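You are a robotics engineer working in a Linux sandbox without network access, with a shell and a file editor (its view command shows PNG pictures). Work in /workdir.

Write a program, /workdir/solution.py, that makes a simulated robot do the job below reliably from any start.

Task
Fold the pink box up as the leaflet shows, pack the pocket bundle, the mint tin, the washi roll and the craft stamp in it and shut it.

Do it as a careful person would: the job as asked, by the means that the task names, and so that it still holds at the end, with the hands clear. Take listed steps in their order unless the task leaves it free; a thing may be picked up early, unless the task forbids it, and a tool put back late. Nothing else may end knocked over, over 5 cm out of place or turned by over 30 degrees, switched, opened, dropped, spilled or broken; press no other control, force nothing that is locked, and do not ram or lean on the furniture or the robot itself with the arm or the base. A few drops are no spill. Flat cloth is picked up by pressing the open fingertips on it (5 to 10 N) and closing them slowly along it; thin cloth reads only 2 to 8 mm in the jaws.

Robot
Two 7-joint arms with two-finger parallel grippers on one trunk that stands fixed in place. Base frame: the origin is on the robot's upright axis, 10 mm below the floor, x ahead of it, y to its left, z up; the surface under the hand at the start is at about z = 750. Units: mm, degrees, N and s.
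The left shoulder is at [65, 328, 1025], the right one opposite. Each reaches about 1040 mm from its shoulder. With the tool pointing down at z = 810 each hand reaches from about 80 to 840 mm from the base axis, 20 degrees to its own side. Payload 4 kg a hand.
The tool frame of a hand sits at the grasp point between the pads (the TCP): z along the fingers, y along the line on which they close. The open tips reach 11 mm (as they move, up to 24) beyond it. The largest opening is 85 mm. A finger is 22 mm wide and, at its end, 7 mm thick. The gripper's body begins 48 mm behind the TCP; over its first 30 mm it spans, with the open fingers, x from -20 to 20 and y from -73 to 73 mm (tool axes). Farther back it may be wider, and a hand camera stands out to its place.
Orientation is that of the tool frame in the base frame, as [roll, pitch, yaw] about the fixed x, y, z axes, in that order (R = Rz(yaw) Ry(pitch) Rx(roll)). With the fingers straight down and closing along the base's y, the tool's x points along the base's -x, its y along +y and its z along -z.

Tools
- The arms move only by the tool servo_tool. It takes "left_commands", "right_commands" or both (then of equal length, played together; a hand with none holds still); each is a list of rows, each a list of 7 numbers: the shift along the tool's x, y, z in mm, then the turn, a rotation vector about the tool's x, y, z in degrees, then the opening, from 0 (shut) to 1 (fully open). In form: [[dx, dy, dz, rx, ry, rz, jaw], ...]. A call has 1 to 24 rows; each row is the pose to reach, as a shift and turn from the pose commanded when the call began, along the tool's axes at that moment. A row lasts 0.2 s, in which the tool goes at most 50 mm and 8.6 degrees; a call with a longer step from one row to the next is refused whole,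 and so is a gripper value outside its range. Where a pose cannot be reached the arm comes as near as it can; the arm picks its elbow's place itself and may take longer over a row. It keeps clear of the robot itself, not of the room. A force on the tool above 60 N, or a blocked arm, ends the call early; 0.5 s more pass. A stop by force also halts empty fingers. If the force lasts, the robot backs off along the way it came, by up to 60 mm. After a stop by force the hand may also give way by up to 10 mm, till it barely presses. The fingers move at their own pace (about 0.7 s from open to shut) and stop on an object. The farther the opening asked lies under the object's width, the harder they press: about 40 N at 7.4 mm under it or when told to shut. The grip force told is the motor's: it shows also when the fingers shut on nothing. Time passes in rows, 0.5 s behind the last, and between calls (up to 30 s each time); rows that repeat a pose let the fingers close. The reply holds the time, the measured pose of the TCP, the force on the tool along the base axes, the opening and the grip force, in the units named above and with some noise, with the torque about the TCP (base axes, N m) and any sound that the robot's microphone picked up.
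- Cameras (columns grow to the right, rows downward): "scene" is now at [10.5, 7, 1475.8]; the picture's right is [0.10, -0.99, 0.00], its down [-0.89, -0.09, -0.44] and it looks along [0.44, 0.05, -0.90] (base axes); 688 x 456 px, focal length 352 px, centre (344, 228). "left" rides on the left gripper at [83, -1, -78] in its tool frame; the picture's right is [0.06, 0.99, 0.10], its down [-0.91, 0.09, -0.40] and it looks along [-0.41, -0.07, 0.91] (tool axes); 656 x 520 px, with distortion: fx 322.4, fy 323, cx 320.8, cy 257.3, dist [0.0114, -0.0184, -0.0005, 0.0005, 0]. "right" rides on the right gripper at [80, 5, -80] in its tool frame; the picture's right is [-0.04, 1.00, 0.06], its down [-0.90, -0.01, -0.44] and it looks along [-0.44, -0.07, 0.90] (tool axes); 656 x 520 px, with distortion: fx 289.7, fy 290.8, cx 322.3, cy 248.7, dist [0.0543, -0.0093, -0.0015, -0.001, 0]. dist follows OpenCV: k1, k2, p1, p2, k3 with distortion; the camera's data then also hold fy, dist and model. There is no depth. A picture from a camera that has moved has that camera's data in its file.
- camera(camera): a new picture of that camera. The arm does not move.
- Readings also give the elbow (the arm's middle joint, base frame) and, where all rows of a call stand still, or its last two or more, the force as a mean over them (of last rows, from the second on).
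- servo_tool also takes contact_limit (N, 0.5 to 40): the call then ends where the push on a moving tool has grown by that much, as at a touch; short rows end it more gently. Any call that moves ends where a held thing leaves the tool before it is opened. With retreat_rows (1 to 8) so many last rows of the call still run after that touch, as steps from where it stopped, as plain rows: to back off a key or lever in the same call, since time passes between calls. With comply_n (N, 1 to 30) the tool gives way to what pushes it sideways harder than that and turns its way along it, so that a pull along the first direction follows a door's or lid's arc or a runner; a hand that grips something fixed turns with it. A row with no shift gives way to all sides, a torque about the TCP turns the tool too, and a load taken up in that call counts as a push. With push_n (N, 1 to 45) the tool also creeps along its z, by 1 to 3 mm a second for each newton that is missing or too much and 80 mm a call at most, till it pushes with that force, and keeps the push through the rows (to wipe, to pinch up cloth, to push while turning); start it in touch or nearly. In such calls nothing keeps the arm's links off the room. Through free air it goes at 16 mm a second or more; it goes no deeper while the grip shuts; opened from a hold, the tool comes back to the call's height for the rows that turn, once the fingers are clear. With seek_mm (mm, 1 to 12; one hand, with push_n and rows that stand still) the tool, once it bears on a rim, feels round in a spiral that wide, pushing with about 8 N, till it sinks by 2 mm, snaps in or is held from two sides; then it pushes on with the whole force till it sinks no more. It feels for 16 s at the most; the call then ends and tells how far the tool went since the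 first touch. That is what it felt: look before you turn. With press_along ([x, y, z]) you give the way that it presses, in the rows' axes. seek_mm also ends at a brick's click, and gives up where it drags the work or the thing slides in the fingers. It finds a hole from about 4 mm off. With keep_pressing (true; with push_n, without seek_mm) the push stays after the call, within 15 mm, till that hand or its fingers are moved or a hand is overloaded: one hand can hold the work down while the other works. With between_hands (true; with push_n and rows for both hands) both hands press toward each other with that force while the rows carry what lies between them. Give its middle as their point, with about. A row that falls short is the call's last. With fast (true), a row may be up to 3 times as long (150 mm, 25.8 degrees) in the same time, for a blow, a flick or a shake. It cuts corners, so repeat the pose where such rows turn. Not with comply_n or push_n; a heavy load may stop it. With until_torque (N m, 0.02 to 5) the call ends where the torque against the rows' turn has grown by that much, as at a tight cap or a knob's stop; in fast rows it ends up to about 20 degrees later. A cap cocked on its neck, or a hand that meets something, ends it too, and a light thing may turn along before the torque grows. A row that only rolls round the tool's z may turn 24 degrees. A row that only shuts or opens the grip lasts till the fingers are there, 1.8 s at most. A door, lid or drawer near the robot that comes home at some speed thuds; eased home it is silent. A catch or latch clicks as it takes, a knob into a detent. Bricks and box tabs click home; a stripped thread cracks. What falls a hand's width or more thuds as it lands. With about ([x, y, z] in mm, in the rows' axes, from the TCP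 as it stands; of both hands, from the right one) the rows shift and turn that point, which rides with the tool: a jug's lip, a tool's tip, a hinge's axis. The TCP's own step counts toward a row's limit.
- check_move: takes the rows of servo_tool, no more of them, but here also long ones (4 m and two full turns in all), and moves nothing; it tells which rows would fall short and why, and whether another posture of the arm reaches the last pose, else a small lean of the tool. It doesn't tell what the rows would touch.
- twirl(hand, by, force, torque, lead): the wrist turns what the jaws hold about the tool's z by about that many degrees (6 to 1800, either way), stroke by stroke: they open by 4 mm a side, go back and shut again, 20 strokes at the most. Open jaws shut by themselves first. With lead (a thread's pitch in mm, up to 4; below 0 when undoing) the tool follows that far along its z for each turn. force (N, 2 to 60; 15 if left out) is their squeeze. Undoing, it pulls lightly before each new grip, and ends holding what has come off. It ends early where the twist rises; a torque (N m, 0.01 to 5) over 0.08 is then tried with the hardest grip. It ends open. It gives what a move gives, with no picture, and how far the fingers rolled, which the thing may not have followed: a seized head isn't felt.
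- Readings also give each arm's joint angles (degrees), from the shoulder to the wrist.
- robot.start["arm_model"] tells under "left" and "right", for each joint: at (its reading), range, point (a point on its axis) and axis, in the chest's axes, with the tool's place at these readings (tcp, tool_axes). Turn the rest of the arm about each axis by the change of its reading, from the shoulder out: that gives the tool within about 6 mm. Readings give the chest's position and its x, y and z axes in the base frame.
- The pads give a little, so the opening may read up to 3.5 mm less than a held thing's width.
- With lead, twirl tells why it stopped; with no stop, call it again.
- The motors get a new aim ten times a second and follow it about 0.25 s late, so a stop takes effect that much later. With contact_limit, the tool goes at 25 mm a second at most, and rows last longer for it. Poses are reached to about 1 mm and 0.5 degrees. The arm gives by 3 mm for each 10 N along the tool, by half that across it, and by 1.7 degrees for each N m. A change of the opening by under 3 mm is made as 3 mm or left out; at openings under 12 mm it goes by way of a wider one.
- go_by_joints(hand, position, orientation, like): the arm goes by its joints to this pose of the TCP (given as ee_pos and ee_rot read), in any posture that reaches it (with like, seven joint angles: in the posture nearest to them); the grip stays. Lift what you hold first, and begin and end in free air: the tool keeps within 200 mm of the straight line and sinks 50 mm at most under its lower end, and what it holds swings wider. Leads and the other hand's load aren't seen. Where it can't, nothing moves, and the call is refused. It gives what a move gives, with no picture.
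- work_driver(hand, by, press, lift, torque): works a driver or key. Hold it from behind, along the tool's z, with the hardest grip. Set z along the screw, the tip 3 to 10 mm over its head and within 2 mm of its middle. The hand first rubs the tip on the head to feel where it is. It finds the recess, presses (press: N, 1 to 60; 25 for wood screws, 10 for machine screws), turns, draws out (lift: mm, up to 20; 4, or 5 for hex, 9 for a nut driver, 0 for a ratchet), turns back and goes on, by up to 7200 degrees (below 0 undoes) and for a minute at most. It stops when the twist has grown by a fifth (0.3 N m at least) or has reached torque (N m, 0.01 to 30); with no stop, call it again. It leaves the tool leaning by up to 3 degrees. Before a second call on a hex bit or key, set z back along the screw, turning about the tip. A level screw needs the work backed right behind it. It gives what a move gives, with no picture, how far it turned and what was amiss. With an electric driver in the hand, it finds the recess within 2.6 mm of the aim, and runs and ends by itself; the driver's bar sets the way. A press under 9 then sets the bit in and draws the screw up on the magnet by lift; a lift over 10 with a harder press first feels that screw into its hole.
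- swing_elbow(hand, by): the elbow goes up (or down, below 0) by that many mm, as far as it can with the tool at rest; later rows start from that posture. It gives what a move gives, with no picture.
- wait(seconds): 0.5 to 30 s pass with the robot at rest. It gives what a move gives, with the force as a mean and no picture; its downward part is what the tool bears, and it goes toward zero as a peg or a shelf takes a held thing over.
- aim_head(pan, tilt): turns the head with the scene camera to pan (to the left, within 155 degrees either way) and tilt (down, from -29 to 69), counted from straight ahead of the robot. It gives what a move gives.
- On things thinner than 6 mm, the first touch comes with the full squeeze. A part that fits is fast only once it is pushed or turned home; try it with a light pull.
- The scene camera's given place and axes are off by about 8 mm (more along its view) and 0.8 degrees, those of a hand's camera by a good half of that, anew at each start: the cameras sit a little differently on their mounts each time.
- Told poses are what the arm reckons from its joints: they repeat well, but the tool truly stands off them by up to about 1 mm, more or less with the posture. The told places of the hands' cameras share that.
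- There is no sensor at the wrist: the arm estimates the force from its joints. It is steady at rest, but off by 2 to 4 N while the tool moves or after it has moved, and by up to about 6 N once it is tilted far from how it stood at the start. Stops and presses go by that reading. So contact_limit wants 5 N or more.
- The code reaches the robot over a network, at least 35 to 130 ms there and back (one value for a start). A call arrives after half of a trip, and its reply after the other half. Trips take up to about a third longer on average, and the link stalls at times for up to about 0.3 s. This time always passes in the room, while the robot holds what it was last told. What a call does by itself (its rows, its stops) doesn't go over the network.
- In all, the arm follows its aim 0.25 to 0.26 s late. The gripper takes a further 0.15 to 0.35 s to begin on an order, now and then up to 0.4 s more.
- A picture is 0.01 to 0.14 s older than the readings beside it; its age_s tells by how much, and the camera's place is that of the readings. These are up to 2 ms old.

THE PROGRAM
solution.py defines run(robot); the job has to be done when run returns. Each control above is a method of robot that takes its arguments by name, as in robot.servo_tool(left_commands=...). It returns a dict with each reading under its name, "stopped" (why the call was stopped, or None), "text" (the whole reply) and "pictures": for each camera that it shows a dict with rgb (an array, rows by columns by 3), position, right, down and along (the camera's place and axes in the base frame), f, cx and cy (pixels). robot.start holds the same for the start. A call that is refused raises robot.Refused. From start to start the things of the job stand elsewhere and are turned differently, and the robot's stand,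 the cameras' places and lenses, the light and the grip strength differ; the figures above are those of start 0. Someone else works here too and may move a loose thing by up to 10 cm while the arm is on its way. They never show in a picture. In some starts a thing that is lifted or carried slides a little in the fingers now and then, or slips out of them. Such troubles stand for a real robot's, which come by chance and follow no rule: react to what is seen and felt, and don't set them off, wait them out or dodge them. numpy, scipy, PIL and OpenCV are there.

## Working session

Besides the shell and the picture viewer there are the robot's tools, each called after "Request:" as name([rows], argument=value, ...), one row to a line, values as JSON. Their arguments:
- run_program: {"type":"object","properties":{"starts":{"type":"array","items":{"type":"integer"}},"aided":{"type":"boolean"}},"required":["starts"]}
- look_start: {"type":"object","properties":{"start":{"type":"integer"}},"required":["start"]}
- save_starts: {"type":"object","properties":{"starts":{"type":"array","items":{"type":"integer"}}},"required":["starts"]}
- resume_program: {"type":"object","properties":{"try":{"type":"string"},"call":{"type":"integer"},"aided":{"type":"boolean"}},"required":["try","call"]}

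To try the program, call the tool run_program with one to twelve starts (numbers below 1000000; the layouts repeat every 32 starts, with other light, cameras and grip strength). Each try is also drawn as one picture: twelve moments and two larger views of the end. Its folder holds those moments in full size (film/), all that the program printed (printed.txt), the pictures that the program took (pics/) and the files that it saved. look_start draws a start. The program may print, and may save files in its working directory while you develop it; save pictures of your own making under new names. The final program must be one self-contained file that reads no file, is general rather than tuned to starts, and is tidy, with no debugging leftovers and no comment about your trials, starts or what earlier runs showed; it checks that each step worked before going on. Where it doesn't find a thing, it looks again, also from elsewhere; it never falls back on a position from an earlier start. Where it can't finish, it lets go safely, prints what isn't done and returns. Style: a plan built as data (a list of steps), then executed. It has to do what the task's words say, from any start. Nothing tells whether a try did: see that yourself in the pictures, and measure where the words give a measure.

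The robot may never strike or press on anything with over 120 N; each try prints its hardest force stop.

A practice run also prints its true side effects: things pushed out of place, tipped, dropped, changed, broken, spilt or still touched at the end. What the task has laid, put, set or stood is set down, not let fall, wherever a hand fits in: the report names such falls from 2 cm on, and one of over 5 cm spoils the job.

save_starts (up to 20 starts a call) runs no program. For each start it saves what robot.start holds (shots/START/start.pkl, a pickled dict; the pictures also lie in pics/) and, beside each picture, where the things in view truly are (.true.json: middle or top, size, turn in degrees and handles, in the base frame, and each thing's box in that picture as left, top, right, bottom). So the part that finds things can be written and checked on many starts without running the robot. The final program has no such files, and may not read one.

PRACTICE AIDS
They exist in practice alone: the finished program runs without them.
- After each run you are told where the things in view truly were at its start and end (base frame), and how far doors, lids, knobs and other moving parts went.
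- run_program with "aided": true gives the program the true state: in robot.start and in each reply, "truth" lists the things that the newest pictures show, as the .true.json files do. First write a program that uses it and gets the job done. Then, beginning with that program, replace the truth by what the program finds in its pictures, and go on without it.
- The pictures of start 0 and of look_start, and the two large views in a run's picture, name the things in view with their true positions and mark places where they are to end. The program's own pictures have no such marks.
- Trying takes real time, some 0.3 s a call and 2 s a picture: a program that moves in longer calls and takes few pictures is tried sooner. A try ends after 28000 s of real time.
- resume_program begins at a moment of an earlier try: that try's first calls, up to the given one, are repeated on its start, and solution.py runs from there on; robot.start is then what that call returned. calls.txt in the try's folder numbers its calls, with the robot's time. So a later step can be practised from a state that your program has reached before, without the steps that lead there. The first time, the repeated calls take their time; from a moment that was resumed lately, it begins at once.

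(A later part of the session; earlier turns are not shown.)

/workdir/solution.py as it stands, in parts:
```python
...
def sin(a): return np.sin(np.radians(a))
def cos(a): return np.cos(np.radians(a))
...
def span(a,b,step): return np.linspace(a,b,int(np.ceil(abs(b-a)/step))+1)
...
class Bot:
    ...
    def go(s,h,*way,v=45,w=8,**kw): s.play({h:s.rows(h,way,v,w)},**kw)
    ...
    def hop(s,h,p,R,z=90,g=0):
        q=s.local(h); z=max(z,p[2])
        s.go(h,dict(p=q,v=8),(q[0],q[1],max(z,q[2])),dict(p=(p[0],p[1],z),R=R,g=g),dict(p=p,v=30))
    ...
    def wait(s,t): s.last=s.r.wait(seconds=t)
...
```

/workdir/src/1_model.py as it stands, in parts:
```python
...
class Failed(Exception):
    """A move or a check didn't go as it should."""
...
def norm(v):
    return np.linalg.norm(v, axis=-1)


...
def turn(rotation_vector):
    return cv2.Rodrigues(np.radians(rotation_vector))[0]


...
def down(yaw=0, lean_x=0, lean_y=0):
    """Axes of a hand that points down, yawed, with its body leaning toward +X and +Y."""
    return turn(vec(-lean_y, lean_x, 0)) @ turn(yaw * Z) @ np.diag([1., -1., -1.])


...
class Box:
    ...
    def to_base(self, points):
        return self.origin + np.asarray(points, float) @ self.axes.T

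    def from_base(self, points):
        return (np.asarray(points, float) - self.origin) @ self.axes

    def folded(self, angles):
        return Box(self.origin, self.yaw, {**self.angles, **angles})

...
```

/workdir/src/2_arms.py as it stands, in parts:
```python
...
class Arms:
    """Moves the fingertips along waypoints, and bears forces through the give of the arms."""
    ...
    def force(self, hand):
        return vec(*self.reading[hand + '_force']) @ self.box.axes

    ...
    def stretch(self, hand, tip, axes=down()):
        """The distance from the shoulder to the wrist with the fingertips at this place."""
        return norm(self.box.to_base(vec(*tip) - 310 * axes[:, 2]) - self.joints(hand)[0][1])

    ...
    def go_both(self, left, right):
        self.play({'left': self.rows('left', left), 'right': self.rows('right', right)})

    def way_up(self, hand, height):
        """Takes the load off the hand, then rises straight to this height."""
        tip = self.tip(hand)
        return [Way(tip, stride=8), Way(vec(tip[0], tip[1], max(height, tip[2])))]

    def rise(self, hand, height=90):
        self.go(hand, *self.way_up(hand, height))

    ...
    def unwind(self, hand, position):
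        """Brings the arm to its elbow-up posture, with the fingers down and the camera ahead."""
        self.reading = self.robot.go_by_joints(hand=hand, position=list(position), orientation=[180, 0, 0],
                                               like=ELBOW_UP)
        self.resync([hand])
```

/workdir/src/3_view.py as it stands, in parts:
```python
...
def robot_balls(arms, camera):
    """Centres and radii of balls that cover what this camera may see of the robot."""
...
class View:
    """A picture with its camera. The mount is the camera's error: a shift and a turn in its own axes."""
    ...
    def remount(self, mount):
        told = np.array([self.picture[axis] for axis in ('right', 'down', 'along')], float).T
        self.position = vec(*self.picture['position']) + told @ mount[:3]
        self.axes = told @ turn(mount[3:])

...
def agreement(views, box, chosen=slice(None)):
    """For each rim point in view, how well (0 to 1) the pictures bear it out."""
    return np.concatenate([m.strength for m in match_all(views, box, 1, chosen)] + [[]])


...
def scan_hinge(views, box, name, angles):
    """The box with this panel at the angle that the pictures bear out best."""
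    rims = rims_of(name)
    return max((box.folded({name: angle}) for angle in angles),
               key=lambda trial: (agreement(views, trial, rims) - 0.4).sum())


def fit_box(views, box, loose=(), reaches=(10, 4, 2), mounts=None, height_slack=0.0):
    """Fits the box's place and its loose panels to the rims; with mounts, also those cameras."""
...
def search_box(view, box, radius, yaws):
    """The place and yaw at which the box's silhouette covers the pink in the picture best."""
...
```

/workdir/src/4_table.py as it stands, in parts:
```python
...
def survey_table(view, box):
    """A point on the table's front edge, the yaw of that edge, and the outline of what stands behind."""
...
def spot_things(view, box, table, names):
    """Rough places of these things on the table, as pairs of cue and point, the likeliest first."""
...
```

```bash
cd /workdir; cat > src/5_job.py <<'E'
# ---------------------------------------------------------------- looking, holding and sliding

class Job:
    """The robot with all that it has found out so far."""

    def __init__(self, robot):
        self.robot = robot
        self.box = Box((480, -150, 745))
        self.arms = Arms(robot, self.box)
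        self.mounts = {camera: np.zeros(6) for camera in MOUNT_SLACK}
        self.views = []
        self.loose = []               # panels that may have left the table
        self.table = None
        self.unpacked = list(KINDS)
        self.pinned = None

    def view(self, camera):
        picture = self.robot.camera(camera=camera)['pictures'][camera]
        return View(camera, picture, robot_balls(self.arms, camera), self.mounts[camera])

    def believe(self, box):
        self.box.origin, self.box.yaw, self.box.angles = box.origin, box.yaw, box.angles

    def expect(self, angles):
        """Notes about where a stroke has left these panels."""
        self.box.angles.update(angles)
        self.loose += [name for name in angles if name not in self.loose]

    def look(self, *panels, cameras=('scene', 'left', 'right')):
        """Brings the box's place and folds up to date. The named panels may stand at any angle."""
        self.expect({name: self.box.angles[name] for name in panels})
        self.views = views = [self.view(camera) for camera in cameras]

        def settle(box):
            box = fit_box(views, box, self.loose, (12, 5))
            for name in panels:
                box = scan_hinge(views, box, name, span(-30 if 'ear' in name else 0, 126, 3))
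            return fit_box(views, box, self.loose, (5, 2))

        def support(box):
            return agreement(views, box).sum() / (len(agreement(views, box)) + 10)

        box = settle(self.box)
        if support(box) < 0.75:
            box = max(box, settle(search_box(views[0], self.box, 160, range(-60, 61, 3))), key=support)
        if support(box) < 0.5:
            raise Failed("the box isn't seen")
        self.believe(box)
        return [box.angles[name] for name in panels]

    def spots(self):
        """Rough places of the things still to be packed, from the last look."""
        return spot_things(self.views[0], self.box, self.table, self.unpacked)

    def stand_by(self, hand, y=None, height=110):
        """Takes a hand off the work to its own side."""
        if self.pinned and self.pinned[0] == hand:
            self.pinned = None
        y = 240 * HANDS[hand] if y is None else y
        self.arms.hop(hand, (np.clip(self.arms.tip(hand)[0], -40, 40), y, height))

    def pin(self, hand, x, y, axes, force, pull=(0, 0)):
        """Presses the card to the table with shut fingers, already pulling against the other hand's push."""
        arms, spot = self.arms, vec(x, y, CARD)
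        if self.pinned == (hand, x, y) and arms.force(hand)[2] > force / 2:
            return
        if norm(arms.tip(OTHER[hand]) - spot) < 230 or self.pinned and self.pinned[0] != hand:
            self.stand_by(OTHER[hand], y - 210 * HANDS[hand])
        self.pinned = None
        for _ in range(3):
            arms.hop(hand, spot + 80 * Z, axes)
            self.look(cameras=('scene', hand))
            if norm((arms.tip(hand) - spot)[:2]) < 15:
                break
        arms.go(hand, spot + 80 * Z, Way(spot + 7 * Z, stride=25), Way(spot, stride=4),
                Way(spot, force=-0.6 * force * Z, stride=5), Way(spot, force=(*pull, -force), stride=5))
        if abs(arms.tip(hand)[2] - CARD) > 5 or arms.force(hand)[2] < force / 2:
            raise Failed("the card isn't pinned")
        self.pinned = hand, x, y

    def check_pin(self):
        hand, x, y = self.pinned
        if norm(self.arms.tip(hand)[:2] - (x, y)) > 12:
            raise Failed('the box slid under the pinning hand')

    def let_go(self):
        """Lifts both hands off the work, as far as that goes."""
        self.pinned = self.arms.carrying = None
        for hand in sorted(HANDS, key=lambda hand: self.arms.force(hand)[2]):
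            try:
                if self.arms.gap(hand) > 1.5:
                    self.arms.go(hand, Way(gap=min(WIDEST, self.arms.gap(hand) + 15), rows=5))
                self.arms.rise(hand, 130)
            except (Failed, self.robot.Refused) as trouble:
                print(f'lifting the {hand} hand: {trouble}')


def park_arms(job):
    """Both arms go elbow-up, out of the head's view of the table."""
    arms = job.arms
    for hand, side in HANDS.items():
        park = vec(380, 370 * side, 1080)
        try:
            arms.go(hand, job.box.from_base(park))
        except Failed:
            pass                      # the way by the joints gets round a joint's end
        arms.unwind(hand, park)
    job.robot.aim_head(pan=-8, tilt=55)


def find_blank(job):
    for pan, tilt in ((-25, 50), (15, 50), (-8, 42), (-8, 55)):
        job.views = [job.view('scene')]
        box = fit_box(job.views, search_box(job.views[0], job.box, 400, range(-180, 180, 4)), height_slack=10)
        if agreement(job.views, box).sum() > 110:
            job.believe(box)
            job.table = survey_table(job.views[0], box)
            return
        job.robot.aim_head(pan=pan, tilt=tilt)
    raise Failed("the flat box isn't seen")


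def work_place(job, side, y_work, y_front, y_best, room_near, room_far):
    """Where the box should lie, and whether it lies well enough already.

    The fingers need table beside the near panel and room before the leaflet beside the far one,
    both at y_work; where not both fit, the given side comes first. The things stay beyond y_front.
    """
    box, table = job.box, job.table
    frame = Box(box.origin, table.yaw)
    goal = frame.from_base((450, y_best, box.origin[2]))
    edge = frame.from_base(table.edge)[0]
    things = frame.from_base(np.reshape([point for _, point in job.spots()], (-1, 3)))
    leftmost = things[things[:, 1] > 0, 1].min(initial=np.inf) - 34 - y_front
    goal[1] = min(goal[1], leftmost - 5)
    behind = frame.from_base(table.behind)
    ahead = behind[abs(behind[:, 1] - goal[1] - y_work) < 90, 0].min(initial=np.inf)
    low, high = edge + room_near, ahead - room_far
    margin = np.clip((high - low) / 2, 7, 14)
    if high - low < 14:
        low, high = (low, low + 14) if side == 'near' else (high - 14, high)
    goal[0] = max(np.clip(goal[0], low + margin, high - margin), edge + 100)
    miss = goal[0] + y_work * sin(box.yaw - table.yaw)
    good = abs(miss) < margin and abs(goal[1]) < 12 and abs(box.yaw - table.yaw) < 4
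    return Box(frame.to_base(goal), table.yaw), good


def touch_card(job, hand, x, y, axes, gap):
    """Lowers the fingertips on the box's floor and so learns the table's height."""
    arms = job.arms
    arms.hop(hand, (x, y, 28), axes, gap=gap)
    if not arms.go(hand, (x, y, -30), stride=3, contact_limit=7):
        raise Failed("the card isn't felt")
    job.box.origin[2] += arms.tip(hand)[2] - CARD


def slide_blank(job, side):
    """Drags the blank under two fingertips to where both hands can work on it."""
    arms, box = job.arms, job.box
    for attempt in range(7):
        goal, good = work_place(job, side, 0, 210, -90, 150, 212)
        if good:
            return
        if attempt == 0 and job.pinned:
            job.stand_by('left', 300, 250)
            job.pinned = None
        touch_card(job, 'right', 0, -15, down(), WIDEST)
        grip, press = vec(0, -15, CARD), -16 * Z
        goal.origin[2] = box.origin[2]
        there = box.from_base(goal.to_base(grip))
        swing = np.clip(goal.yaw - box.yaw, -60, 60)
        arms.go('right', Way(grip, force=press, rows=3),
                Way(there, down(swing), force=press, stride=8, rows=max(3, abs(swing) / 2.5)))
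        job.stand_by('right', -260, 200)
        job.believe(Box(goal.origin, box.yaw + swing, box.angles))
        job.look(cameras=('scene',))
    raise Failed("the blank doesn't follow the fingers")


def calibrate_cameras(job):
    """Finds the cameras' errors from pictures of the flat blank, with the table's height known by touch."""
    arms, views, heights = job.arms, [job.view('scene')], []
    for hand, side in HANDS.items():
        for x, y, height, yaw in ((-50, 30, 170, 0), (0, 40, 90, 80), (0, 50, 90, -80)):
            arms.hop(hand, (x, y * side, height), down(yaw * side))
            views.append(job.view(hand))
        touch_card(job, hand, 0, 0, down(), 0)
        arms.go(hand, Way((0, 0, CARD), force=-8 * Z, rows=3))
        heights.append(job.box.to_base(arms.tip(hand))[2] - CARD)
        job.stand_by(hand)
    job.box.origin[2] = np.mean(heights)
    box = fit_box(views[1:], search_box(views[1], job.box, 160, range(-45, 46, 3)), reaches=(15, 8))
    box = fit_box(views[1:], box, reaches=(12, 6, 3, 2), mounts=job.mounts)
    scene = job.view('scene')
    seen = fit_box([scene], search_box(scene, box, 80, range(-6, 7, 2)))
    job.mounts['scene'][:3] += (box.origin - seen.origin) @ scene.axes
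    job.views = [scene] + views[1:]
    box = fit_box(job.views, box, reaches=(10, 4, 2), mounts=job.mounts)
    if min(np.mean(agreement([view], box)) for view in job.views) < 0.7:
        raise Failed("the cameras don't agree")
    job.believe(box)
    views[0].remount(job.mounts['scene'])
    job.table = survey_table(views[0], box)


E
cat > src/6_fold.py <<'E'
# ---------------------------------------------------------------- folding

def lift_edge(job, hand, hinge, out, length, axes, force, lift, top):
    """Starts a flat panel: a fingertip pushes on its cut toward the hinge and rubs it upward."""
    arms = job.arms

    def at(reach, height=0.0):
        return hinge + out * (reach + FINGER) + height * Z

    arms.hop(hand, at(length + 6, 4), axes, 70)
    arms.go(hand, at(length + 5, -0.5), Way(at(length), force=-2 * Z), stride=4)
    felt = length
    for _ in range(4):
        arms.go(hand, Way(at(felt), force=-force * out - 2 * Z), stride=4)
        guess, felt = felt, (arms.tip(hand) - hinge) @ out - FINGER
        if guess - felt < 1.2:
            break
    if abs(felt - length) > 7:
        raise Failed("the card's edge isn't felt")
    ways = []
    for angle in span(0, top, 150 / length):
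        along, normal = out * cos(angle) + Z * sin(angle), Z * cos(angle) - out * sin(angle)
        ways.append(Way(at(felt - length) + length * along, force=lift * min(1, angle / 14) * normal - force * along))
    arms.go(hand, *ways)
    arms.go(hand, at(length * cos(top) + 3, length * sin(top) + 5), at(length + 6, length * sin(top)), stride=12)


def fold_over(job, hand, hinge, out, length, axes, now, top, hold):
    """Pushes a started panel from outside over to the top angle, and lets it spring back."""
    arms = job.arms

    def at(angle):
        if angle <= 90:
            reach, height = length * cos(angle), max(1.5, length * sin(angle) - 13)
        else:
            reach, height = (length - 13) * cos(angle), 1.5 + (length - 13) * sin(angle) - 1.5 * cos(angle)
        return hinge + out * (reach + 1.5 * sin(angle) + FINGER) + height * Z

    first = np.clip(now - 25, 15, 60)
    arms.hop(hand, at(first) + 7 * out + 0.5 * Z, axes, 70)
    arms.go(hand, *[Way(at(angle), force=-4 * out) for angle in span(first, 90, 7.5)],
            *[Way(at(angle), force=5.6 * (Z * cos(angle) - out * sin(angle))) for angle in span(90, top, 10)[1:]])
    arms.wait(hold)
    arms.go(hand, *[at(angle) for angle in span(top, 55, 20)])


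Crease = namedtuple('Crease', 'least most first hold force lift')
CREASES = {
    'side': Crease(84, 96, 148, 10, 14, 4.5),
    'wing': Crease(90, 108, 162, 4, 17, 4.7),
    'flap': Crease(70, 86, 133, 2, 15, 5.3),      # stays springy: its rub keeps the lid shut
}


def crease(job, name, hand, y=0):
    """Folds a side, a wing or the flap till it rests at its angle."""
    panel, want = PANELS[name], CREASES[name.split()[-1]]
    hinge, out = panel.hinge * (1, 1, 0) + y * Y, panel.out
    axes = down(90 * out[1])
    top = None
    for _ in range(8):
        job.arms.hop(hand, hinge + 25 * out + 90 * Z, axes)
        angle, = job.look(name)
        job.check_pin()
        if angle >= want.least:
            return
        if angle < 16:
            lift_edge(job, hand, hinge, out, panel.length, axes, want.force, want.lift, 48)
            job.expect({name: 25})
        else:
            top = want.first if top is None else min(176, top + min(15, (want.least + 4 - angle) / 0.65))
            fold_over(job, hand, hinge, out, panel.length, axes, angle, top, want.hold)
            job.expect({name: 0.58 * top, **{ear: -15 for ear, p in PANELS.items() if p.parent == name}})
    raise Failed(f"the {name} doesn't stay up")


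def fold_side(job, side):
    sign = SIDES[side]
    holder = 'left' if side == 'far' else 'right'
    job.pin(holder, -25 * sign, 35 * sign, down(0, -5 * sign, 20 * sign), 34)
    crease(job, side + ' side', OTHER[holder], -5 * sign)


def fold_ear(job, side, end):
    """Swings an ear in round its upright hinge, far enough to rest square."""
    arms, name = job.arms, f'{side} {end} ear'
    sx, sy = SIDES[side], 1 if end == 'front' else -1
    hand = 'left' if end == 'front' else 'right'
    job.pin(OTHER[hand], 0, -40 * sy, down(0, 0, -20 * sy), 20)
    hinge = vec(81.5 * sx, 73.5 * sy, 7)
    axes = down(0, np.clip((280 - arms.stretch(hand, hinge + vec(38 * sx, 30 * sy, 0))) / 5, 0, 14))

    def at(angle):
        along, normal = vec(-sx * sin(angle), sy * cos(angle), 0), vec(sx * cos(angle), sy * sin(angle), 0)
        return Way(hinge + 42 * along + (1.5 + abs(normal) @ (FINGER, 12, 0)) * normal, force=-2 * normal)

    for top in (150, 160, 168, None):
        arms.hop(hand, (40 * sx - 20, 120 * sy, 90))
        angle, = job.look(name)
        job.check_pin()
        if angle > 76:
            return
        if top:
            first = min(angle - 15, 40)
            arms.hop(hand, at(first).tip, axes, 75)
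            arms.go(hand, *map(at, span(first, top, 10)))
            arms.wait(3)
            arms.go(hand, *map(at, span(top, 65, 20)))
            job.expect({name: 87})
    raise Failed(f"the {name} doesn't stay in")


def raise_front_wall(job):
    """Starts the inner wall, stands the front wall up by pushing on it, and creases the wall's top."""
    arms, axes = job.arms, down(-90)
    job.pin('right', 0, -45, down(0, 0, -22), 36)
    for _ in range(4):
        arms.hop('left', (12, 190, 110), axes)
        started, = job.look('inner wall')
        job.check_pin()
        if started > 11:
            break
        lift_edge(job, 'left', vec(12, 128.6, 0), Y, 50.8, axes, 14, 4.5, 54)
    else:
        raise Failed("the inner wall doesn't come off the table")

    def at(angle):
        radius = np.interp(angle, (0, 10, 30, 60), (101, 97, 87, 84))
        leaning = down(-90, 0, np.interp(angle, (0, 20, 50, 90), (0, 20, 20, 0)))
        corner = vec(12, 76.5 + radius * cos(angle) + 1.5 * sin(angle), 1 + radius * sin(angle))
        return Way(corner - FINGER * leaning[:, 0], leaning, force=-np.interp(angle, (0, 40), (4, 2)) * Y)

    arms.hop('left', (12, 196, 2), axes)
    arms.go('left', at(0)._replace(stride=4), *map(at, [*range(3, 20, 3), 22, 26, *range(30, 91, 5)]))
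    arms.go('left', *[Way((0, y + FINGER, z), force=(0, -inward, -downward), rows=4) for y, z, inward, downward in (
        (70, 72, 5, 2), (65, 63, 7, 6), (62, 57, 5, 14), (61, 52, 4, 25), (61, 52, 4, 32))], stride=3)
    arms.wait(5)
    arms.go('left', (0, 73, 57), (0, 77, 70), (0, 86, 90), stride=6)
    arms.hop('left', (0, 170, 120), axes)
    job.expect({'front wall': 54, 'wall top': 45, 'inner wall': 27})
    if job.look('front wall', 'wall top')[0] < 35:
        raise Failed("the front wall doesn't stay up")


def roll_wall_over(job):
    """One finger hooks the inner wall down over the ears, and the jaws squeeze its tabs into their slots."""
    arms = job.arms
    job.pin('right', 0, -45, down(0, 0, -22), 36)

    def at(y, z, gap, lean=0, press=0, rows=1):
        axes = down(0, 0, -lean)
        return Way(vec(-42, y, z) - axes[:, 1] * gap / 2, axes, gap, -press * Z, rows=rows)

    arms.hop('left', at(132, 50, 56).tip, height=105, gap=56)
    arms.go('left', *[at(y, z, 56, press=2) for y, z in ((100, 54), (80, 60), (60, 60), (43, 55), (33, 42))], stride=6)
    clicks = 0
    for y, z, gap, lean in ((33, 31, 47, 0), (38, 21, 42, 4), (45, 14, 37, 8), (53, 12, 30, 8), (59, 12, 24, 8),
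                            (64, 12, 19.5, 8), (68.3, 12, 15.5, 8), (70, 13, 9, 2.5)):
        arms.go('left', at(y, z, gap, lean, rows=4))
        clicks += arms.reading['text'].count('click')
        if arms.force('left')[2] > 15:
            raise Failed('the inner wall jams')
    arms.go('left', at(70, 13, 9, 2.5, press=10, rows=5))
    clicks += arms.reading['text'].count('click')
    arms.go('left', at(64, 13, 21, 2.5, rows=6))
    arms.hop('left', (0, 140, 110), down(-90))
    job.expect({'front wall': 90, 'wall top': 85, 'inner wall': 95, 'near front ear': 90, 'far front ear': 90})
    if job.look('front wall')[0] < 82:
        raise Failed("the tabs haven't caught")
    arms.hop('left', (0, 73, 60), down(-90), 80)
    arms.go('left', Way((0, 73, 52), force=-30 * Z), stride=3)
    arms.wait(3)
    arms.rise('left')
    job.expect({'wall top': 90, 'inner wall': 90})


def slide_tray(job, side):
    """Cages the front wall between the left fingers and draws the lid into both hands' reach."""
    arms, box = job.arms, job.box
    job.stand_by('right', -330, 200)
    job.stand_by('left', 420, 280)
    for _ in range(4):
        job.look(cameras=('scene',))
        goal, good = work_place(job, side, -200, 105, 20, 138, 200)
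        if good:
            return
        grip = vec(0, 73, 27)
        arms.hop('left', grip, gap=30)
        arms.go('left', Way(grip, gap=13, rows=4))
        arms.go('left', Way(box.from_base(goal.to_base(grip)), down(goal.yaw - box.yaw), rows=4), stride=10)
        arms.go('left', Way(gap=30, rows=4))
        job.believe(Box(goal.origin, goal.yaw, box.angles))
        job.stand_by('left', 350, 280)
    job.look(cameras=('scene',))


def fold_wing(job, side):
    sign = SIDES[side]
    holder = 'left' if side == 'far' else 'right'
    job.pin(holder, -27 * sign, -205 + 25 * sign, down(0, -4 - 4 * sign, 23 * sign), 26, (7 * sign, 0))
    crease(job, side + ' wing', OTHER[holder], -5)


def fold_flap(job):
    job.pin('left', 0, -175, down(0, 0, 25), 26, (0, -7))
    crease(job, 'flap', 'right')


def on_lid(x, along, inward, wall, lid):
    """The point so far along the lid and inside it, with the back wall and the lid folded by these angles."""
    slope = wall + lid
    return PANELS['back wall'].hinge + vec(x, -49.1 * cos(wall) - along * cos(slope) + inward * sin(slope),
                                           49.1 * sin(wall) + along * sin(slope) + inward * cos(slope))


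def behind_lid(wall, lid, force=1.2):
    """The right fingertips against the lid's outside."""
    slope = wall + lid
    axes = down(-90, 0, -np.interp(slope, (30, 70, 120), (48, 42, 20)))
    normal = vec(0, sin(slope), cos(slope))
    tip = on_lid(0, 108, -1.5, wall, lid) + FINGER * axes[:, 0] - normal * max(0, 2 * FINGER * axes[:, 0] @ normal)
    return Way(tip, axes, force=force * normal + Y * min(1, lid / 40))


def raise_back_wall(job):
    """Lifts the lid by a wing, then pushes it from below till the back wall is creased."""
    arms = job.arms
    job.pin('left', 0, 15, down(90, 0, 18), 22)
    sign = -1 if job.box.origin[0] > 450 else 1

    def at_wing(wall, x=77, gap=0, rows=1):
        return Way(on_lid(sign * x, 58, 20, wall, 0), down(-90, 0, wall - 42), gap, rows=rows)

    for _ in range(5):
        arms.hop('right', (0, -300, 170), down(-90))
        wall, = job.look('back wall')
        job.check_pin()
        if wall > 36:
            return
        if wall < 16:
            arms.go('right', Way(on_lid(sign * 85, 110, 70, wall, 0), down(-90, 0, wall - 42), 50),
                    at_wing(wall, 85, 50, 4), at_wing(wall, 81, 20, 3), at_wing(wall, rows=6))
            arms.go('right', *map(at_wing, span(wall, 52, 4)))
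            arms.wait(3)
            arms.go('right', *map(at_wing, span(52, 22, 7)), at_wing(22, 82, 50, 5),
                    Way(on_lid(sign * 82, 70, 70, 22, 0), stride=20))
            job.expect({'back wall': 21, 'lid': 0})
        else:
            arms.go('right', Way((0, -295, 50), down(-90, 0, -45)), behind_lid(14, 0, 0)._replace(stride=15))
            arms.go('right', *[behind_lid(angle, 0) for angle in span(14, 90, 5)],
                    *[behind_lid(90, angle) for angle in (5, 10, 15)])
            arms.wait(8)
            arms.go('right', *[behind_lid(angle, 0, 0) for angle in span(90, 30, 8)], (0, -290, 90))
            job.expect({'back wall': 43})
    raise Failed("the back wall doesn't stay up")


def shut_lid(job):
    """The right hand swings the lid over while the left stops the box and then guides the flap inside."""
    arms, axes = job.arms, down(90, 0, 17)
    corner = FINGER * axes[:, 0]

    def on_flap(lid, flap=116):
        return Way(on_lid(0, 144.8 + 19 * cos(flap), 19 * sin(flap), 90, lid) + corner, force=-3 * Y)

    job.pinned = None
    arms.hop('right', (0, -300, 170), down(-90))
    arms.hop('left', vec(0, 90, 100) + corner, axes)
    wall, = job.look('back wall')
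    first = max(14, wall - 14)
    arms.go('left', vec(0, 90, 42) + corner, Way(vec(0, 78, 42) + corner, stride=5))
    arms.go('right', Way((0, -295, 70), down(-90, 0, -45)), behind_lid(first, 0, 0)._replace(stride=20))
    arms.go('right', *[behind_lid(angle, 0) for angle in span(first, 90, 5)],
            *[behind_lid(90, angle) for angle in span(0, 60, 4)])
    job.expect({'back wall': 88, 'lid': 62})
    job.look()
    arms.go('left', (0, 100, 42), (0, 100, 108), on_flap(60)._replace(stride=8))
    angles = span(60, 78, 2)
    arms.go_both([on_flap(angle) for angle in angles], [behind_lid(90, angle) for angle in angles])
    arms.go('left', (0, 105, 66), (0, 150, 120))
    arms.go('right', *[behind_lid(90, angle, 4) for angle in span(78, 92, 2)])
    arms.wait(10)
    arms.hop('right', (0, -200, 190), down(-90))
    job.expect({'back wall': 88, 'lid': 91, 'flap': 88})
    lid, = job.look('lid')
    if lid + job.box.angles['back wall'] < 174:
        raise Failed("the lid doesn't stay shut")


E
cat > src/8_plan.py <<'E'
# ---------------------------------------------------------------- the plan

PLAN = [
    ('clear the view', park_arms),
    ('find the flat box', find_blank),
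    ('lay it square', slide_blank, 'near'),
    ('check the cameras', calibrate_cameras),
    ('fold the near side up', fold_side, 'near'),
    ('make room behind', slide_blank, 'far'),
    ('fold the far side up', fold_side, 'far'),
    *[(f'fold the {side} {end} ear in', fold_ear, side, end) for end in ('back', 'front') for side in ('far', 'near')],
    ('raise the front wall', raise_front_wall),
    ('roll it over till its tabs catch', roll_wall_over),
    ('draw the lid into reach', slide_tray, 'near'),
    ('fold the near wing up', fold_wing, 'near'),
    ('make room behind the lid', slide_tray, 'far'),
    ('fold the far wing up', fold_wing, 'far'),
    ('fold the flap up', fold_flap),
    ('raise the back wall', raise_back_wall),
    ('shut the lid', shut_lid),
]
TRIES = 3


def carry_out(job, plan):
    for index, (title, action, *details) in enumerate(plan):
        for _ in range(TRIES):
            try:
                action(job, *details)
                print('done:', title)
                break
            except (Failed, job.robot.Refused) as trouble:
                print(f'{title}: {trouble}')
                job.let_go()
        else:
            print('NOT DONE:', '; '.join(step[0] for step in plan[index:]))
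            return


def run(robot):
    carry_out(Job(robot), PLAN)
E
cat > dev/wrap.py <<'E'

# ======== dev wrapper
import pickle,base64,traceback,time
_log=open('log.txt','w')
def print(*a): _log.write(' '.join(str(x) for x in a)+'\n'); _log.flush()
TN=lambda n:n.replace('pink box ','').replace('left','far').replace('right','near').replace('lid ','')
def fmt(v,d=0): return '['+','.join(f'{x:.{d}f}' for x in v)+']'
class Proxy:
    def __init__(s,r):
        s.r=r; s.n=0; s.Refused=r.Refused; s.start=r.start; s.T={}; s.age={}; s.clock=0; s.job=None; s.old={}; s.note(r.start)
    def note(s,x):
        t=x.get('truth') or []; t=t['things'] if isinstance(t,dict) else t
        for k in t: s.T[TN(k['name'])]=k; s.age[TN(k['name'])]=s.n
        s.clock=x.get('clock',s.clock)
    def box(s):
        T=s.T
        if 'pink box' not in T: return None
        A=[(0,0)];B=[T['pink box']['centre'][:2]]
        for k in ('far side','near side','front wall','back wall'):
            if k in T and s.age[k]>=s.age['pink box']: A.append(PANELS[k].hinge[:2]);B.append(T[k]['pivot'][:2])
        yaw=T['pink box']['yaw']%360-180; c=(np.array(B)-np.array(A)@turn(yaw*Z)[:2,:2].T).mean(0)
        return Box((*c,(T['pink box']['foot_top_z'][0]+T['pink box']['centre'][2]-1.5)/2),yaw,{k:v['now'] for k,v in T.items() if 'now' in v})
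    def __getattr__(s,k):
        f=getattr(s.r,k)
        def g(**a):
            s.n+=1; x=f(**a); s.note(x)
            ex=' | '.join(l for l in x['text'].split('\n') if l and not l.startswith(('clock','stops so far','left_','right_','chest','head pan','left joints allow','right joints allow','hardest press')))
            if k!='camera' and ex: print(f'  #{s.n} NOTE',ex.replace('the commanded pose is now the measured one','')[:170])
            if k in('servo_tool','wait') and s.job:
                A=s.job.arms; old=A.reading; A.reading=x
                an={''.join(w[0] for w in k.split()):v['now'] for k,v in s.T.items() if 'now' in v and k!='far wing'}
                if 'far wing' in s.T: an['Fw']=s.T['far wing']['now']
                ch={k:v for k,v in an.items() if abs(v-s.old.get(k,0))>1.9}; s.old.update(ch)
                print(f'    .{s.n}',*[f"{h[0]}{fmt(A.tip(h),1)} F{fmt(A.force(h))}"+(f" g{A.gap(h):.1f}" if A.gap(h)>1 else '') for h in HANDS if h+'_commands' in a],*[f'{k}={v:.0f}' for k,v in ch.items()]); A.reading=old
            return x
        return g
REC=[]
_view=Job.view
def view(s,c):
    v=_view(s,c); v.n=s.robot.n
    REC.append(dict(kind='view',n=v.n,cam=c,pic={k:x for k,x in v.picture.items() if k!='rgb'},balls=v.balls,mount=s.mounts[c].copy(),T=dict(s.robot.T),box=vars(s.box.folded({})),table=s.table and tuple(s.table),unpacked=list(s.unpacked))); return v
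Job.view=view
def cmp(s,panels=()):
    t=s.robot.box(); b=s.box; o=f"#{s.robot.n} t={s.robot.clock:.0f} {fmt(b.origin)}{b.yaw:.1f}"
    if s.views: a=agreement(s.views,b); o+=f" s{a.sum()/(len(a)+1e-9):.2f}"
    if t is None: return o+' '+' '.join(f"{k}={b.angles[k]:.0f}" for k in panels)
    return o+f" e{fmt([*(b.origin-t.origin),b.yaw-t.yaw],1)} "+' '.join(f"{k}={b.angles[k]:.0f}/{t.angles[k]:.0f}" for k in PANELS if k in panels or (abs(b.angles[k]-t.angles[k])>7 and s.robot.age.get(k,0)>s.robot.n-3))
_look=Job.look
def look(s,*p,**k):
    r=dict(kind='look',panels=p,before=vars(s.box.folded({})),loose=list(s.loose),mounts={c:m.copy() for c,m in s.mounts.items()}); REC.append(r)
    try: x=_look(s,*p,**k)
    finally:
        t=s.robot.box(); r.update(views=[v.n for v in s.views],true=t and vars(t),after=vars(s.box.folded({})),fresh=[k for k,n in s.robot.age.items() if n>s.robot.n-len(s.views)]); print('  look',cmp(s,p))
    if t and CHEAT:
        if norm((t.origin-s.box.origin)[:2])>(4 if s.mounts['left'].any() else 35): s.box.origin[:2]=t.origin[:2]; s.box.yaw=t.yaw; print('  CHEAT pose')
        for n in p:
            if abs(t.angles[n]-s.box.angles[n])>6 and n in r['fresh']: s.box.angles[n]=t.angles[n]; print('  CHEAT',n)
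        x=[s.box.angles[n] for n in p]
    return x
Job.look=look
def run(robot):
    P=Proxy(robot); first=0
    if STATE:
        st=pickle.loads(base64.b64decode(STATE)); first=st['step']; P.n=st['n']; P.start={**st['reading'],'arm_model':st['model']}
    job=P.job=Job(P)
    if STATE:
        job.believe(Box(**st['box'])); job.arms.aim=st['aim']; vars(job).update(st['job']); job.table=st['table'] and Table(*st['table'])
        job.views=[job.view('scene')]
    ST={}
    def wrap(i,f):
        def g(job,*a):
            ST.setdefault(i,pickle.dumps(dict(step=i,n=P.n,reading={k:v for k,v in job.arms.reading.items() if k not in('pictures','truth')},model=job.arms.model,box=vars(job.box),aim=job.arms.aim,table=job.table and (*job.table[:2],job.table[2][::5].astype('f4')),job={k:v for k,v in vars(job).items() if k not in('robot','box','arms','views','table')})))
            print(f'== {i} {f.__name__}',*a,cmp(job)); f(job,*a)
        return g
    try: carry_out(job,[(t,wrap(i,f),*a) for i,(t,f,*a) in enumerate(PLAN)][first:LAST])
    except Exception: print('CRASH',traceback.format_exc())
    print('== end',cmp(job,PANELS))
    pickle.dump(dict(rec=REC,states=ST),open('rec.pkl','wb'))
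E
cat > dev/build.py <<'E'
#!/usr/bin/env python3
# build.py final | [last=N] [cheat=1] [res=RUN:STEP] [tries=N] [extra=file]
import sys,glob,pickle,base64
a=dict(x.split('=') if '=' in x else (x,1) for x in sys.argv[1:])
s=''.join(open(f).read() for f in sorted(glob.glob('/workdir/src/[0-9]*.py')))
if 'final' not in a:
    st=None
    if 'res' in a:
        r,k=a['res'].split(':'); d=glob.glob(f'/workdir/runs/{int(r):03d}_*')[0]; b=pickle.load(open(d+'/rec.pkl','rb'))['states'][int(k)]
        st=base64.b64encode(b); print('resume',d.split('/')[-1],'call',pickle.loads(b)['n'])
    s+=open('/workdir/dev/wrap.py').read()+f"STATE={st!r}\nLAST={a.get('last')}\nCHEAT={a.get('cheat',0)}\n"+(f"TRIES={a['tries']}\n" if 'tries' in a else '')
    if 'extra' in a: s+=open(a['extra']).read()
compile(s,'s','exec'); open('/workdir/solution.py','w').write(s)
E
cat > dev/L <<'E'
#!/bin/bash
# L run [from-step [to-step]] : detail ; L -s run... : summary
if [ "$1" = -s ]; then shift; for r in "$@"; do d=$(ls -d /workdir/runs/$(printf %03d $r)_*); echo "--- $d"; grep -v '^    \.\|^done' $d/log.txt | cut -c1-190; done
else d=$(ls -d /workdir/runs/$(printf %03d $1)_*); awk -v a=${2:-0} -v b=${3:-${2:-99}} '/^== [0-9]/{k=$2} k>=a&&k<=b' $d/log.txt | cut -c1-190; fi
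E
chmod +x dev/L dev/build.py; dev/build.py cheat=1 tries=1
```

```text
(no output)
```

Request:
run_program(starts=[0], aided=true)

```text
start 0: the program ran to its end; ended at 127 s after 51 calls; force stops 0; side effects: none; picture: runs/048_start0/film.png
truly, at the start (base frame, mm): pink box middle [475.0, -96.0, 751.0], turned 148.0 degrees; pocket bundle middle [503.0, 318.0, 758.0], turned -71.0 degrees; pink box inside top [474.0, -98.0, 753.0], turned 148.0 degrees; mint tin middle [367.0, 308.0, 760.0], turned 6.0 degrees; washi roll middle [351.0, 201.0, 759.0], turned -7.0 degrees; craft stamp middle [517.0, 243.0, 760.0], turned 109.0 degrees; pink box right side middle [385.0, -40.0, 751.0], turned to -0.0 degrees (shut 90.0, open 0.0); pink box back wall middle [421.0, -182.0, 751.0], turned to -0.0 degrees (shut 90.0, open 0.0); pink box front wall middle [529.0, -11.0, 751.0], turned to -0.0 degrees (shut 90.0, open 0.0); pink box right back ear middle [332.0, -125.0, 751.0], turned to 0.0 degrees (shut 90.0, open 0.0); pink box right front ear middle [440.0, 47.0, 751.0], turned to -0.0 degrees (shut 90.0, open 0.0); pink box wall top middle [544.0, 13.0, 751.0], turned to -0.0 degrees (shut 90.0, open 0.0); pink box left side middle [565.0, -153.0, 751.0], turned to -0.0 degrees (shut 90.0, open 0.0); pink box inner wall middle [558.0, 36.0, 751.0], turned to 0.0 degrees (shut 90.0, open 0.0); pink box left back ear middle [511.0, -238.0, 751.0], turned to 0.0 degrees (shut 90.0, open 0.0); pink box left front ear middle [619.0, -66.0, 751.0], turned to -0.0 degrees (shut 90.0, open 0.0)
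truly, at the end (base frame, mm): pink box middle [438.0, -102.0, 751.0], turned 159.0 degrees; pocket bundle middle [503.0, 318.0, 758.0], turned -71.0 degrees; pink box inside top [438.0, -104.0, 753.0], turned 159.0 degrees; mint tin middle [367.0, 308.0, 760.0], turned 6.0 degrees; washi roll middle [351.0, 201.0, 759.0], turned -7.0 degrees; craft stamp middle [517.0, 243.0, 760.0], turned 109.0 degrees; pink box lid flap middle [335.0, -371.0, 751.0], turned to 0.0 degrees (shut 90.0, open 0.0); pink box lid middle [367.0, -286.0, 751.0], turned to -0.0 degrees (shut 90.0, open 0.0); pink box right lid wing middle [277.0, -255.0, 751.0], turned to 0.0 degrees (shut 90.0, open 0.0); pink box left lid wing middle [456.0, -323.0, 751.0], turned to 0.0 degrees (shut 90.0, open 0.0); pink box back wall middle [402.0, -197.0, 751.0], turned to 0.0 degrees (shut 90.0, open 0.0); pink box right back ear middle [303.0, -158.0, 751.0], turned to 0.0 degrees (shut 90.0, open 0.0); pink box left back ear middle [501.0, -234.0, 751.0], turned to 0.0 degrees (shut 90.0, open 0.0); pink box right side middle [339.0, -64.0, 751.0], turned to 0.0 degrees (shut 90.0, open 0.0); pink box left side middle [537.0, -140.0, 751.0], turned to 0.0 degrees (shut 90.0, open 0.0); pink box front wall middle [475.0, -8.0, 751.0], turned to 0.0 degrees (shut 90.0, open 0.0)
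truly, parts that move: pink box right side turns from 90 (shut) to 0 (open) degrees: -0 at the start, -0 to -0 on the way, 0 at the end; pink box back wall turns from 90 (shut) to 0 (open) degrees: -0 at the start, -0 to -0 on the way, 0 at the end; pink box front wall turns from 90 (shut) to 0 (open) degrees: -0 at the start, -0 to -0 on the way, 0 at the end; pink box right back ear turns from 90 (shut) to 0 (open) degrees: 0 at the start, 0 to 0 on the way, 0 at the end; pink box right front ear turns from 90 (shut) to 0 (open) degrees: -0 at the start, -0 to -0 on the way, 0 at the end; pink box wall top turns from 90 (shut) to 0 (open) degrees: -0 at the start, -0 to -0 on the way, -0 at the end; pink box left side turns from 90 (shut) to 0 (open) degrees: -0 at the start, -0 to -0 on the way, 0 at the end; pink box inner wall turns from 90 (shut) to 0 (open) degrees: 0 at the start, 0 to 0 on the way, -0 at the end
```

```bash
cd /workdir; dev/L -s 48
```

```text
--- /workdir/runs/048_start0
== 0 park_arms #0 t=0 [480,-150,745]0.0 e[5.0,-53.8,-4.8,32.0] 
== 1 find_blank #5 t=23 [480,-150,745]0.0 e[5.2,-53.7,-4.8,32.0] 
== 2 slide_blank near #6 t=23 [481,-89,746]-32.5 s0.99 e[5.9,7.3,-4.1,-0.5] 
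  #8 NOTE stopped in row 11 (right hand): the force on the tool changed by as much as was asked; the commanded pose now lies on the row's line, as far along as the tool got
  #10 NOTE stopped in row 4 (right hand): the held thing left the tool; 
  look #12 t=38 [452,-91,750]-25.7 s0.99 e[3.6,8.0,-0.1,-0.7] 
  #14 NOTE stopped in row 11 (right hand): the force on the tool changed by as much as was asked; the commanded pose now lies on the row's line, as far along as the tool got
  #16 NOTE stopped in row 4 (right hand): the held thing left the tool; 
  look #18 t=52 [448,-92,750]-24.0 s0.99 e[3.6,8.2,-0.1,0.0] 
  #20 NOTE stopped in row 11 (right hand): the force on the tool changed by as much as was asked; the commanded pose now lies on the row's line, as far along as the tool got
  #22 NOTE stopped in row 4 (right hand): the held thing left the tool; 
  look #24 t=66 [446,-93,750]-23.1 s0.99 e[3.4,8.3,-0.1,-0.1] 
  #26 NOTE stopped in row 11 (right hand): the force on the tool changed by as much as was asked; the commanded pose now lies on the row's line, as far along as the tool got
  #28 NOTE stopped in row 3 (right hand): the held thing left the tool; 
  look #30 t=80 [444,-93,750]-22.5 s0.98 e[3.6,8.4,-0.2,-0.5] 
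  #32 NOTE stopped in row 11 (right hand): the force on the tool changed by as much as was asked; the commanded pose now lies on the row's line, as far along as the tool got
  #34 NOTE stopped in row 4 (right hand): the held thing left the tool; 
  look #36 t=94 [443,-94,750]-21.8 s0.98 e[3.6,8.2,-0.1,-0.8] 
  #38 NOTE stopped in row 11 (right hand): the force on the tool changed by as much as was asked; the commanded pose now lies on the row's line, as far along as the tool got
  #40 NOTE stopped in row 4 (right hand): the held thing left the tool; 
  look #42 t=108 [442,-94,750]-21.6 s0.98 e[3.3,8.4,-0.1,-0.6] 
  #44 NOTE stopped in row 11 (right hand): the force on the tool changed by as much as was asked; the commanded pose now lies on the row's line, as far along as the tool got
  #46 NOTE stopped in row 4 (right hand): the held thing left the tool; 
  look #48 t=122 [442,-94,750]-21.4 s0.99 e[3.8,8.2,-0.2,-0.4] 
lay it square: the blank doesn't follow the fingers
NOT DONE: lay it square; check the cameras; fold the near side up; make room behind; fold the far side up; fold the far back ear in; fold the near back ear in; fold the far front ear in; fol
== end #51 t=127 [442,-94,750]-21.4 s0.99 e[3.8,8.2,-0.2,-0.4] floor=0/0 front wall=0/0 wall top=0/-0 inner wall=0/-0 back wall=0/0 lid=0/-0 flap=0/0 near side=0/0 near front ear=0/0 near ba
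```

```bash
cd /workdir; dev/L 48 2 | grep '^    \.' | head -12; grep -l "drag" runs/0*/solution.py | head; grep -h -B1 -A3 "drag" runs/00*/log.txt runs/01*/log.txt 2>/dev/null | cut -c1-170 | head -20
```

```text
    .7 r[1.3,-13.5,29.4] F[-1,-0,-2] g85.2
    .8 r[1.4,-13.9,7.0] F[-1,-1,0] g85.2
    .9 r[-35.4,-45.0,-1.0] F[1,3,8] g88.0
    .10 r[-35.2,-44.7,80.9] F[-1,0,-1] g85.2
    .11 l[-331.3,333.4,319.2] F[-0,-1,0] g85.2 r[-35.0,-260.1,200.5] F[-1,-1,-2]
    .13 r[-0.1,-15.0,27.6] F[-1,1,-1] g85.2
    .14 r[-0.5,-15.0,3.0] F[-2,1,0] g85.2
    .15 r[-14.4,-25.7,0.1] F[2,4,10] g87.7
    .16 r[-13.3,-25.9,71.0] F[-1,-0,0] g85.2
    .17 l[-264.8,384.7,319.2] F[-1,0,0] g85.2 r[-14.9,-259.5,200.1] F[-1,1,-0]
    .19 r[0.1,-14.8,27.8] F[-1,0,-1] g85.2
    .20 r[-0.0,-14.5,3.0] F[-3,-0,-1] g85.2
runs/010_start3/solution.py
runs/015_start3/solution.py
press t=3.1 l:[493.8, 226.6, 1000.3] F[-0.4, -0.4, -0.4] r:[476.5, -227.0, 764.2] F[-3.6, -1.2, 14.6] box[444.0, -170.0, 737.0] 177.0 tilt0 
drag t=4.9 l:[494.0, 226.7, 1000.2] F[0.0, 0.1, -0.1] r:[390.5, -226.2, 764.4] F[6.6, 0.4, 14.7] box[374.0, -169.0, 737.0] 176.0 tilt0 
below t=11.3 l:[205.2, -126.7, 725.9] F[1.3, -0.4, -0.2] r:[389.7, -226.2, 764.3] F[5.3, 0.1, 15.0] box[373.0, -169.0, 737.0] 176.0 tilt0 
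under t=12.6 l:[231.8, -129.1, 725.9] F[-3.7, 2.6, 0.8] r:[389.6, -226.2, 764.3] F[5.2, 0.0, 14.8] box[373.0, -169.0, 737.0] 176.0 tilt0 
-120 -18 t=13.5 l:[231.8, -129.4, 731.4] F[-2.9, -2.1, -1.8] r:[389.6, -226.2, 764.3] F[5.1, 0.1, 14.8] box[373.0, -169.0, 737.0] 176.0 tilt0 
--
press t=3.8 r:[0.5,-24.9,-10.5] F[-0.6,-0.5,10.1] box[444, -170, 737] 177 
drag t=6.0 r:[-7.2,-52.8,-10.6] F[1.3,0.9,8.1] box[434, -189, 737] -179 
drag t=7.8 r:[5.1,-35.9,-10.6] F[-0.4,-3.2,6.9] box[445, -179, 737] 179 
press t=15.6 l:[20.7,18.8,4.5] F[-2.6,7.1,17.8] box[446, -179, 737] 179 
edge t=18.4 r:[-137.8,-16.4,0.1] F[-7.9,-2.3,2.4] box[449, -181, 737] 179 
stroke1 t=21.2 r:[-115.4,-14.4,37.2] F[-0.7,-1.4,1.9] box[449, -181, 737] 179 
```

```bash
cd /workdir; cat > /tmp/x.py <<'E'
def exp(job):
    arms,box=job.arms,job.box
    for f,stride,sw,dx,dy in ((15,8,20,-20,0),(30,8,20,-20,0),(15,25,-20,0,0),(8,12,0,0,-60),(25,25,0,0,60),(25,4,0,-15,0)):
        job.view('scene'); job.believe(job.robot.box()); b0=box.folded({})
        G={'left':vec(-30,155,3),'right':vec(30,-170,3)}; A={'left':down(0,-10,18),'right':down()}
        for h in HANDS: arms.hop(h,G[h]+6*Z,A[h],15 if f!=15 or stride!=8 else 90)
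        arms.go_both(*[[Way(G[h],stride=4),Way(G[h],force=-f*Z,rows=5)] for h in HANDS])
        W=[[Way(turn(sw*k*Z)@G[h]+vec(dx,dy,0)*k,turn(sw*k*Z)@A[h],force=-f*Z) for k in span(0,1,stride/(abs(sw)*3+abs(dx)+abs(dy)))[1:]] for h in HANDS]
        arms.go_both(*W)
        arms.go_both(*[arms.way_up(h,12) for h in HANDS])
        t=job.robot.box(); print('RES',f,stride,(sw,dx,dy),fmt([t.yaw-b0.yaw,*b0.from_base(t.origin)[:2]]))
PLAN[2:]=[('x',exp)]
E
dev/build.py cheat=1 tries=1 res=48:2 extra=/tmp/x.py
```

```text
resume 048_start0 call 6
```

Request:
resume_program(try="048_start0", call=6, aided=true)

```text
start 0: the program ran to its end; ended at 76 s after 37 calls; force stops 0; side effects: none; picture: runs/049_start0/film.png
truly, at the start (base frame, mm): pink box middle [475.0, -96.0, 751.0], turned 148.0 degrees; pocket bundle middle [503.0, 318.0, 758.0], turned -71.0 degrees; pink box inside top [474.0, -98.0, 753.0], turned 148.0 degrees; mint tin middle [367.0, 308.0, 760.0], turned 6.0 degrees; washi roll middle [351.0, 201.0, 759.0], turned -7.0 degrees; craft stamp middle [517.0, 243.0, 760.0], turned 109.0 degrees; pink box right side middle [385.0, -40.0, 751.0], turned to -0.0 degrees (shut 90.0, open 0.0); pink box back wall middle [421.0, -182.0, 751.0], turned to -0.0 degrees (shut 90.0, open 0.0); pink box front wall middle [529.0, -11.0, 751.0], turned to -0.0 degrees (shut 90.0, open 0.0); pink box right back ear middle [332.0, -125.0, 751.0], turned to 0.0 degrees (shut 90.0, open 0.0); pink box right front ear middle [440.0, 47.0, 751.0], turned to -0.0 degrees (shut 90.0, open 0.0); pink box wall top middle [544.0, 13.0, 751.0], turned to -0.0 degrees (shut 90.0, open 0.0); pink box left side middle [565.0, -153.0, 751.0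], turned to -0.0 degrees (shut 90.0, open 0.0); pink box inner wall middle [558.0, 36.0, 751.0], turned to 0.0 degrees (shut 90.0, open 0.0); pink box left back ear middle [511.0, -238.0, 751.0], turned to 0.0 degrees (shut 90.0, open 0.0); pink box left front ear middle [619.0, -66.0, 751.0], turned to -0.0 degrees (shut 90.0, open 0.0)
truly, at the end (base frame, mm): pink box middle [444.0, -87.0, 751.0], turned 160.0 degrees; pocket bundle middle [503.0, 318.0, 758.0], turned -71.0 degrees; pink box inside top [444.0, -89.0, 753.0], turned 160.0 degrees; mint tin middle [367.0, 308.0, 760.0], turned 6.0 degrees; washi roll middle [351.0, 201.0, 759.0], turned -7.0 degrees; craft stamp middle [517.0, 243.0, 760.0], turned 109.0 degrees; pink box inner wall middle [498.0, 60.0, 751.0], turned to 0.1 degrees (shut 90.0, open 0.0); pink box lid middle [377.0, -273.0, 751.0], turned to 0.0 degrees (shut 90.0, open 0.0); pink box wall top middle [488.0, 34.0, 751.0], turned to -0.1 degrees (shut 90.0, open 0.0); pink box front wall middle [479.0, 8.0, 751.0], turned to 0.0 degrees (shut 90.0, open 0.0); pink box left lid wing middle [466.0, -308.0, 751.0], turned to 0.1 degrees (shut 90.0, open 0.0); pink box back wall middle [410.0, -182.0, 751.0], turned to -0.0 degrees (shut 90.0, open 0.0); pink box right front ear middle [380.0, 45.0, 751.0], turned to 0.0 degrees (shut 90.0, open 0.0); pink box left back ear middle [510.0, -218.0, 751.0], turned to 0.0 degrees (shut 90.0, open 0.0); pink box lid flap middle [346.0, -359.0, 751.0], turned to 0.4 degrees (shut 90.0, open 0.0); pink box right lid wing middle [286.0, -243.0, 751.0], turned to 0.2 degrees (shut 90.0, open 0.0)
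truly, parts that move: pink box right side turns from 90 (shut) to 0 (open) degrees: -0 at the start, -0 to -0 on the way, -0 at the end; pink box back wall turns from 90 (shut) to 0 (open) degrees: -0 at the start, -0 to -0 on the way, -0 at the end; pink box front wall turns from 90 (shut) to 0 (open) degrees: -0 at the start, -0 to -0 on the way, 0 at the end; pink box right back ear turns from 90 (shut) to 0 (open) degrees: 0 at the start, 0 to 0 on the way, 0 at the end; pink box right front ear turns from 90 (shut) to 0 (open) degrees: -0 at the start, -0 to -0 on the way, 0 at the end; pink box wall top turns from 90 (shut) to 0 (open) degrees: -0 at the start, -0.1 to -0 on the way, -0.1 at the end; pink box left side turns from 90 (shut) to 0 (open) degrees: -0 at the start, -0 to -0 on the way, -0 at the end; pink box inner wall turns from 90 (shut) to 0 (open) degrees: 0 at the start, 0 to 0.1 on the way, 0.1 at the end
```

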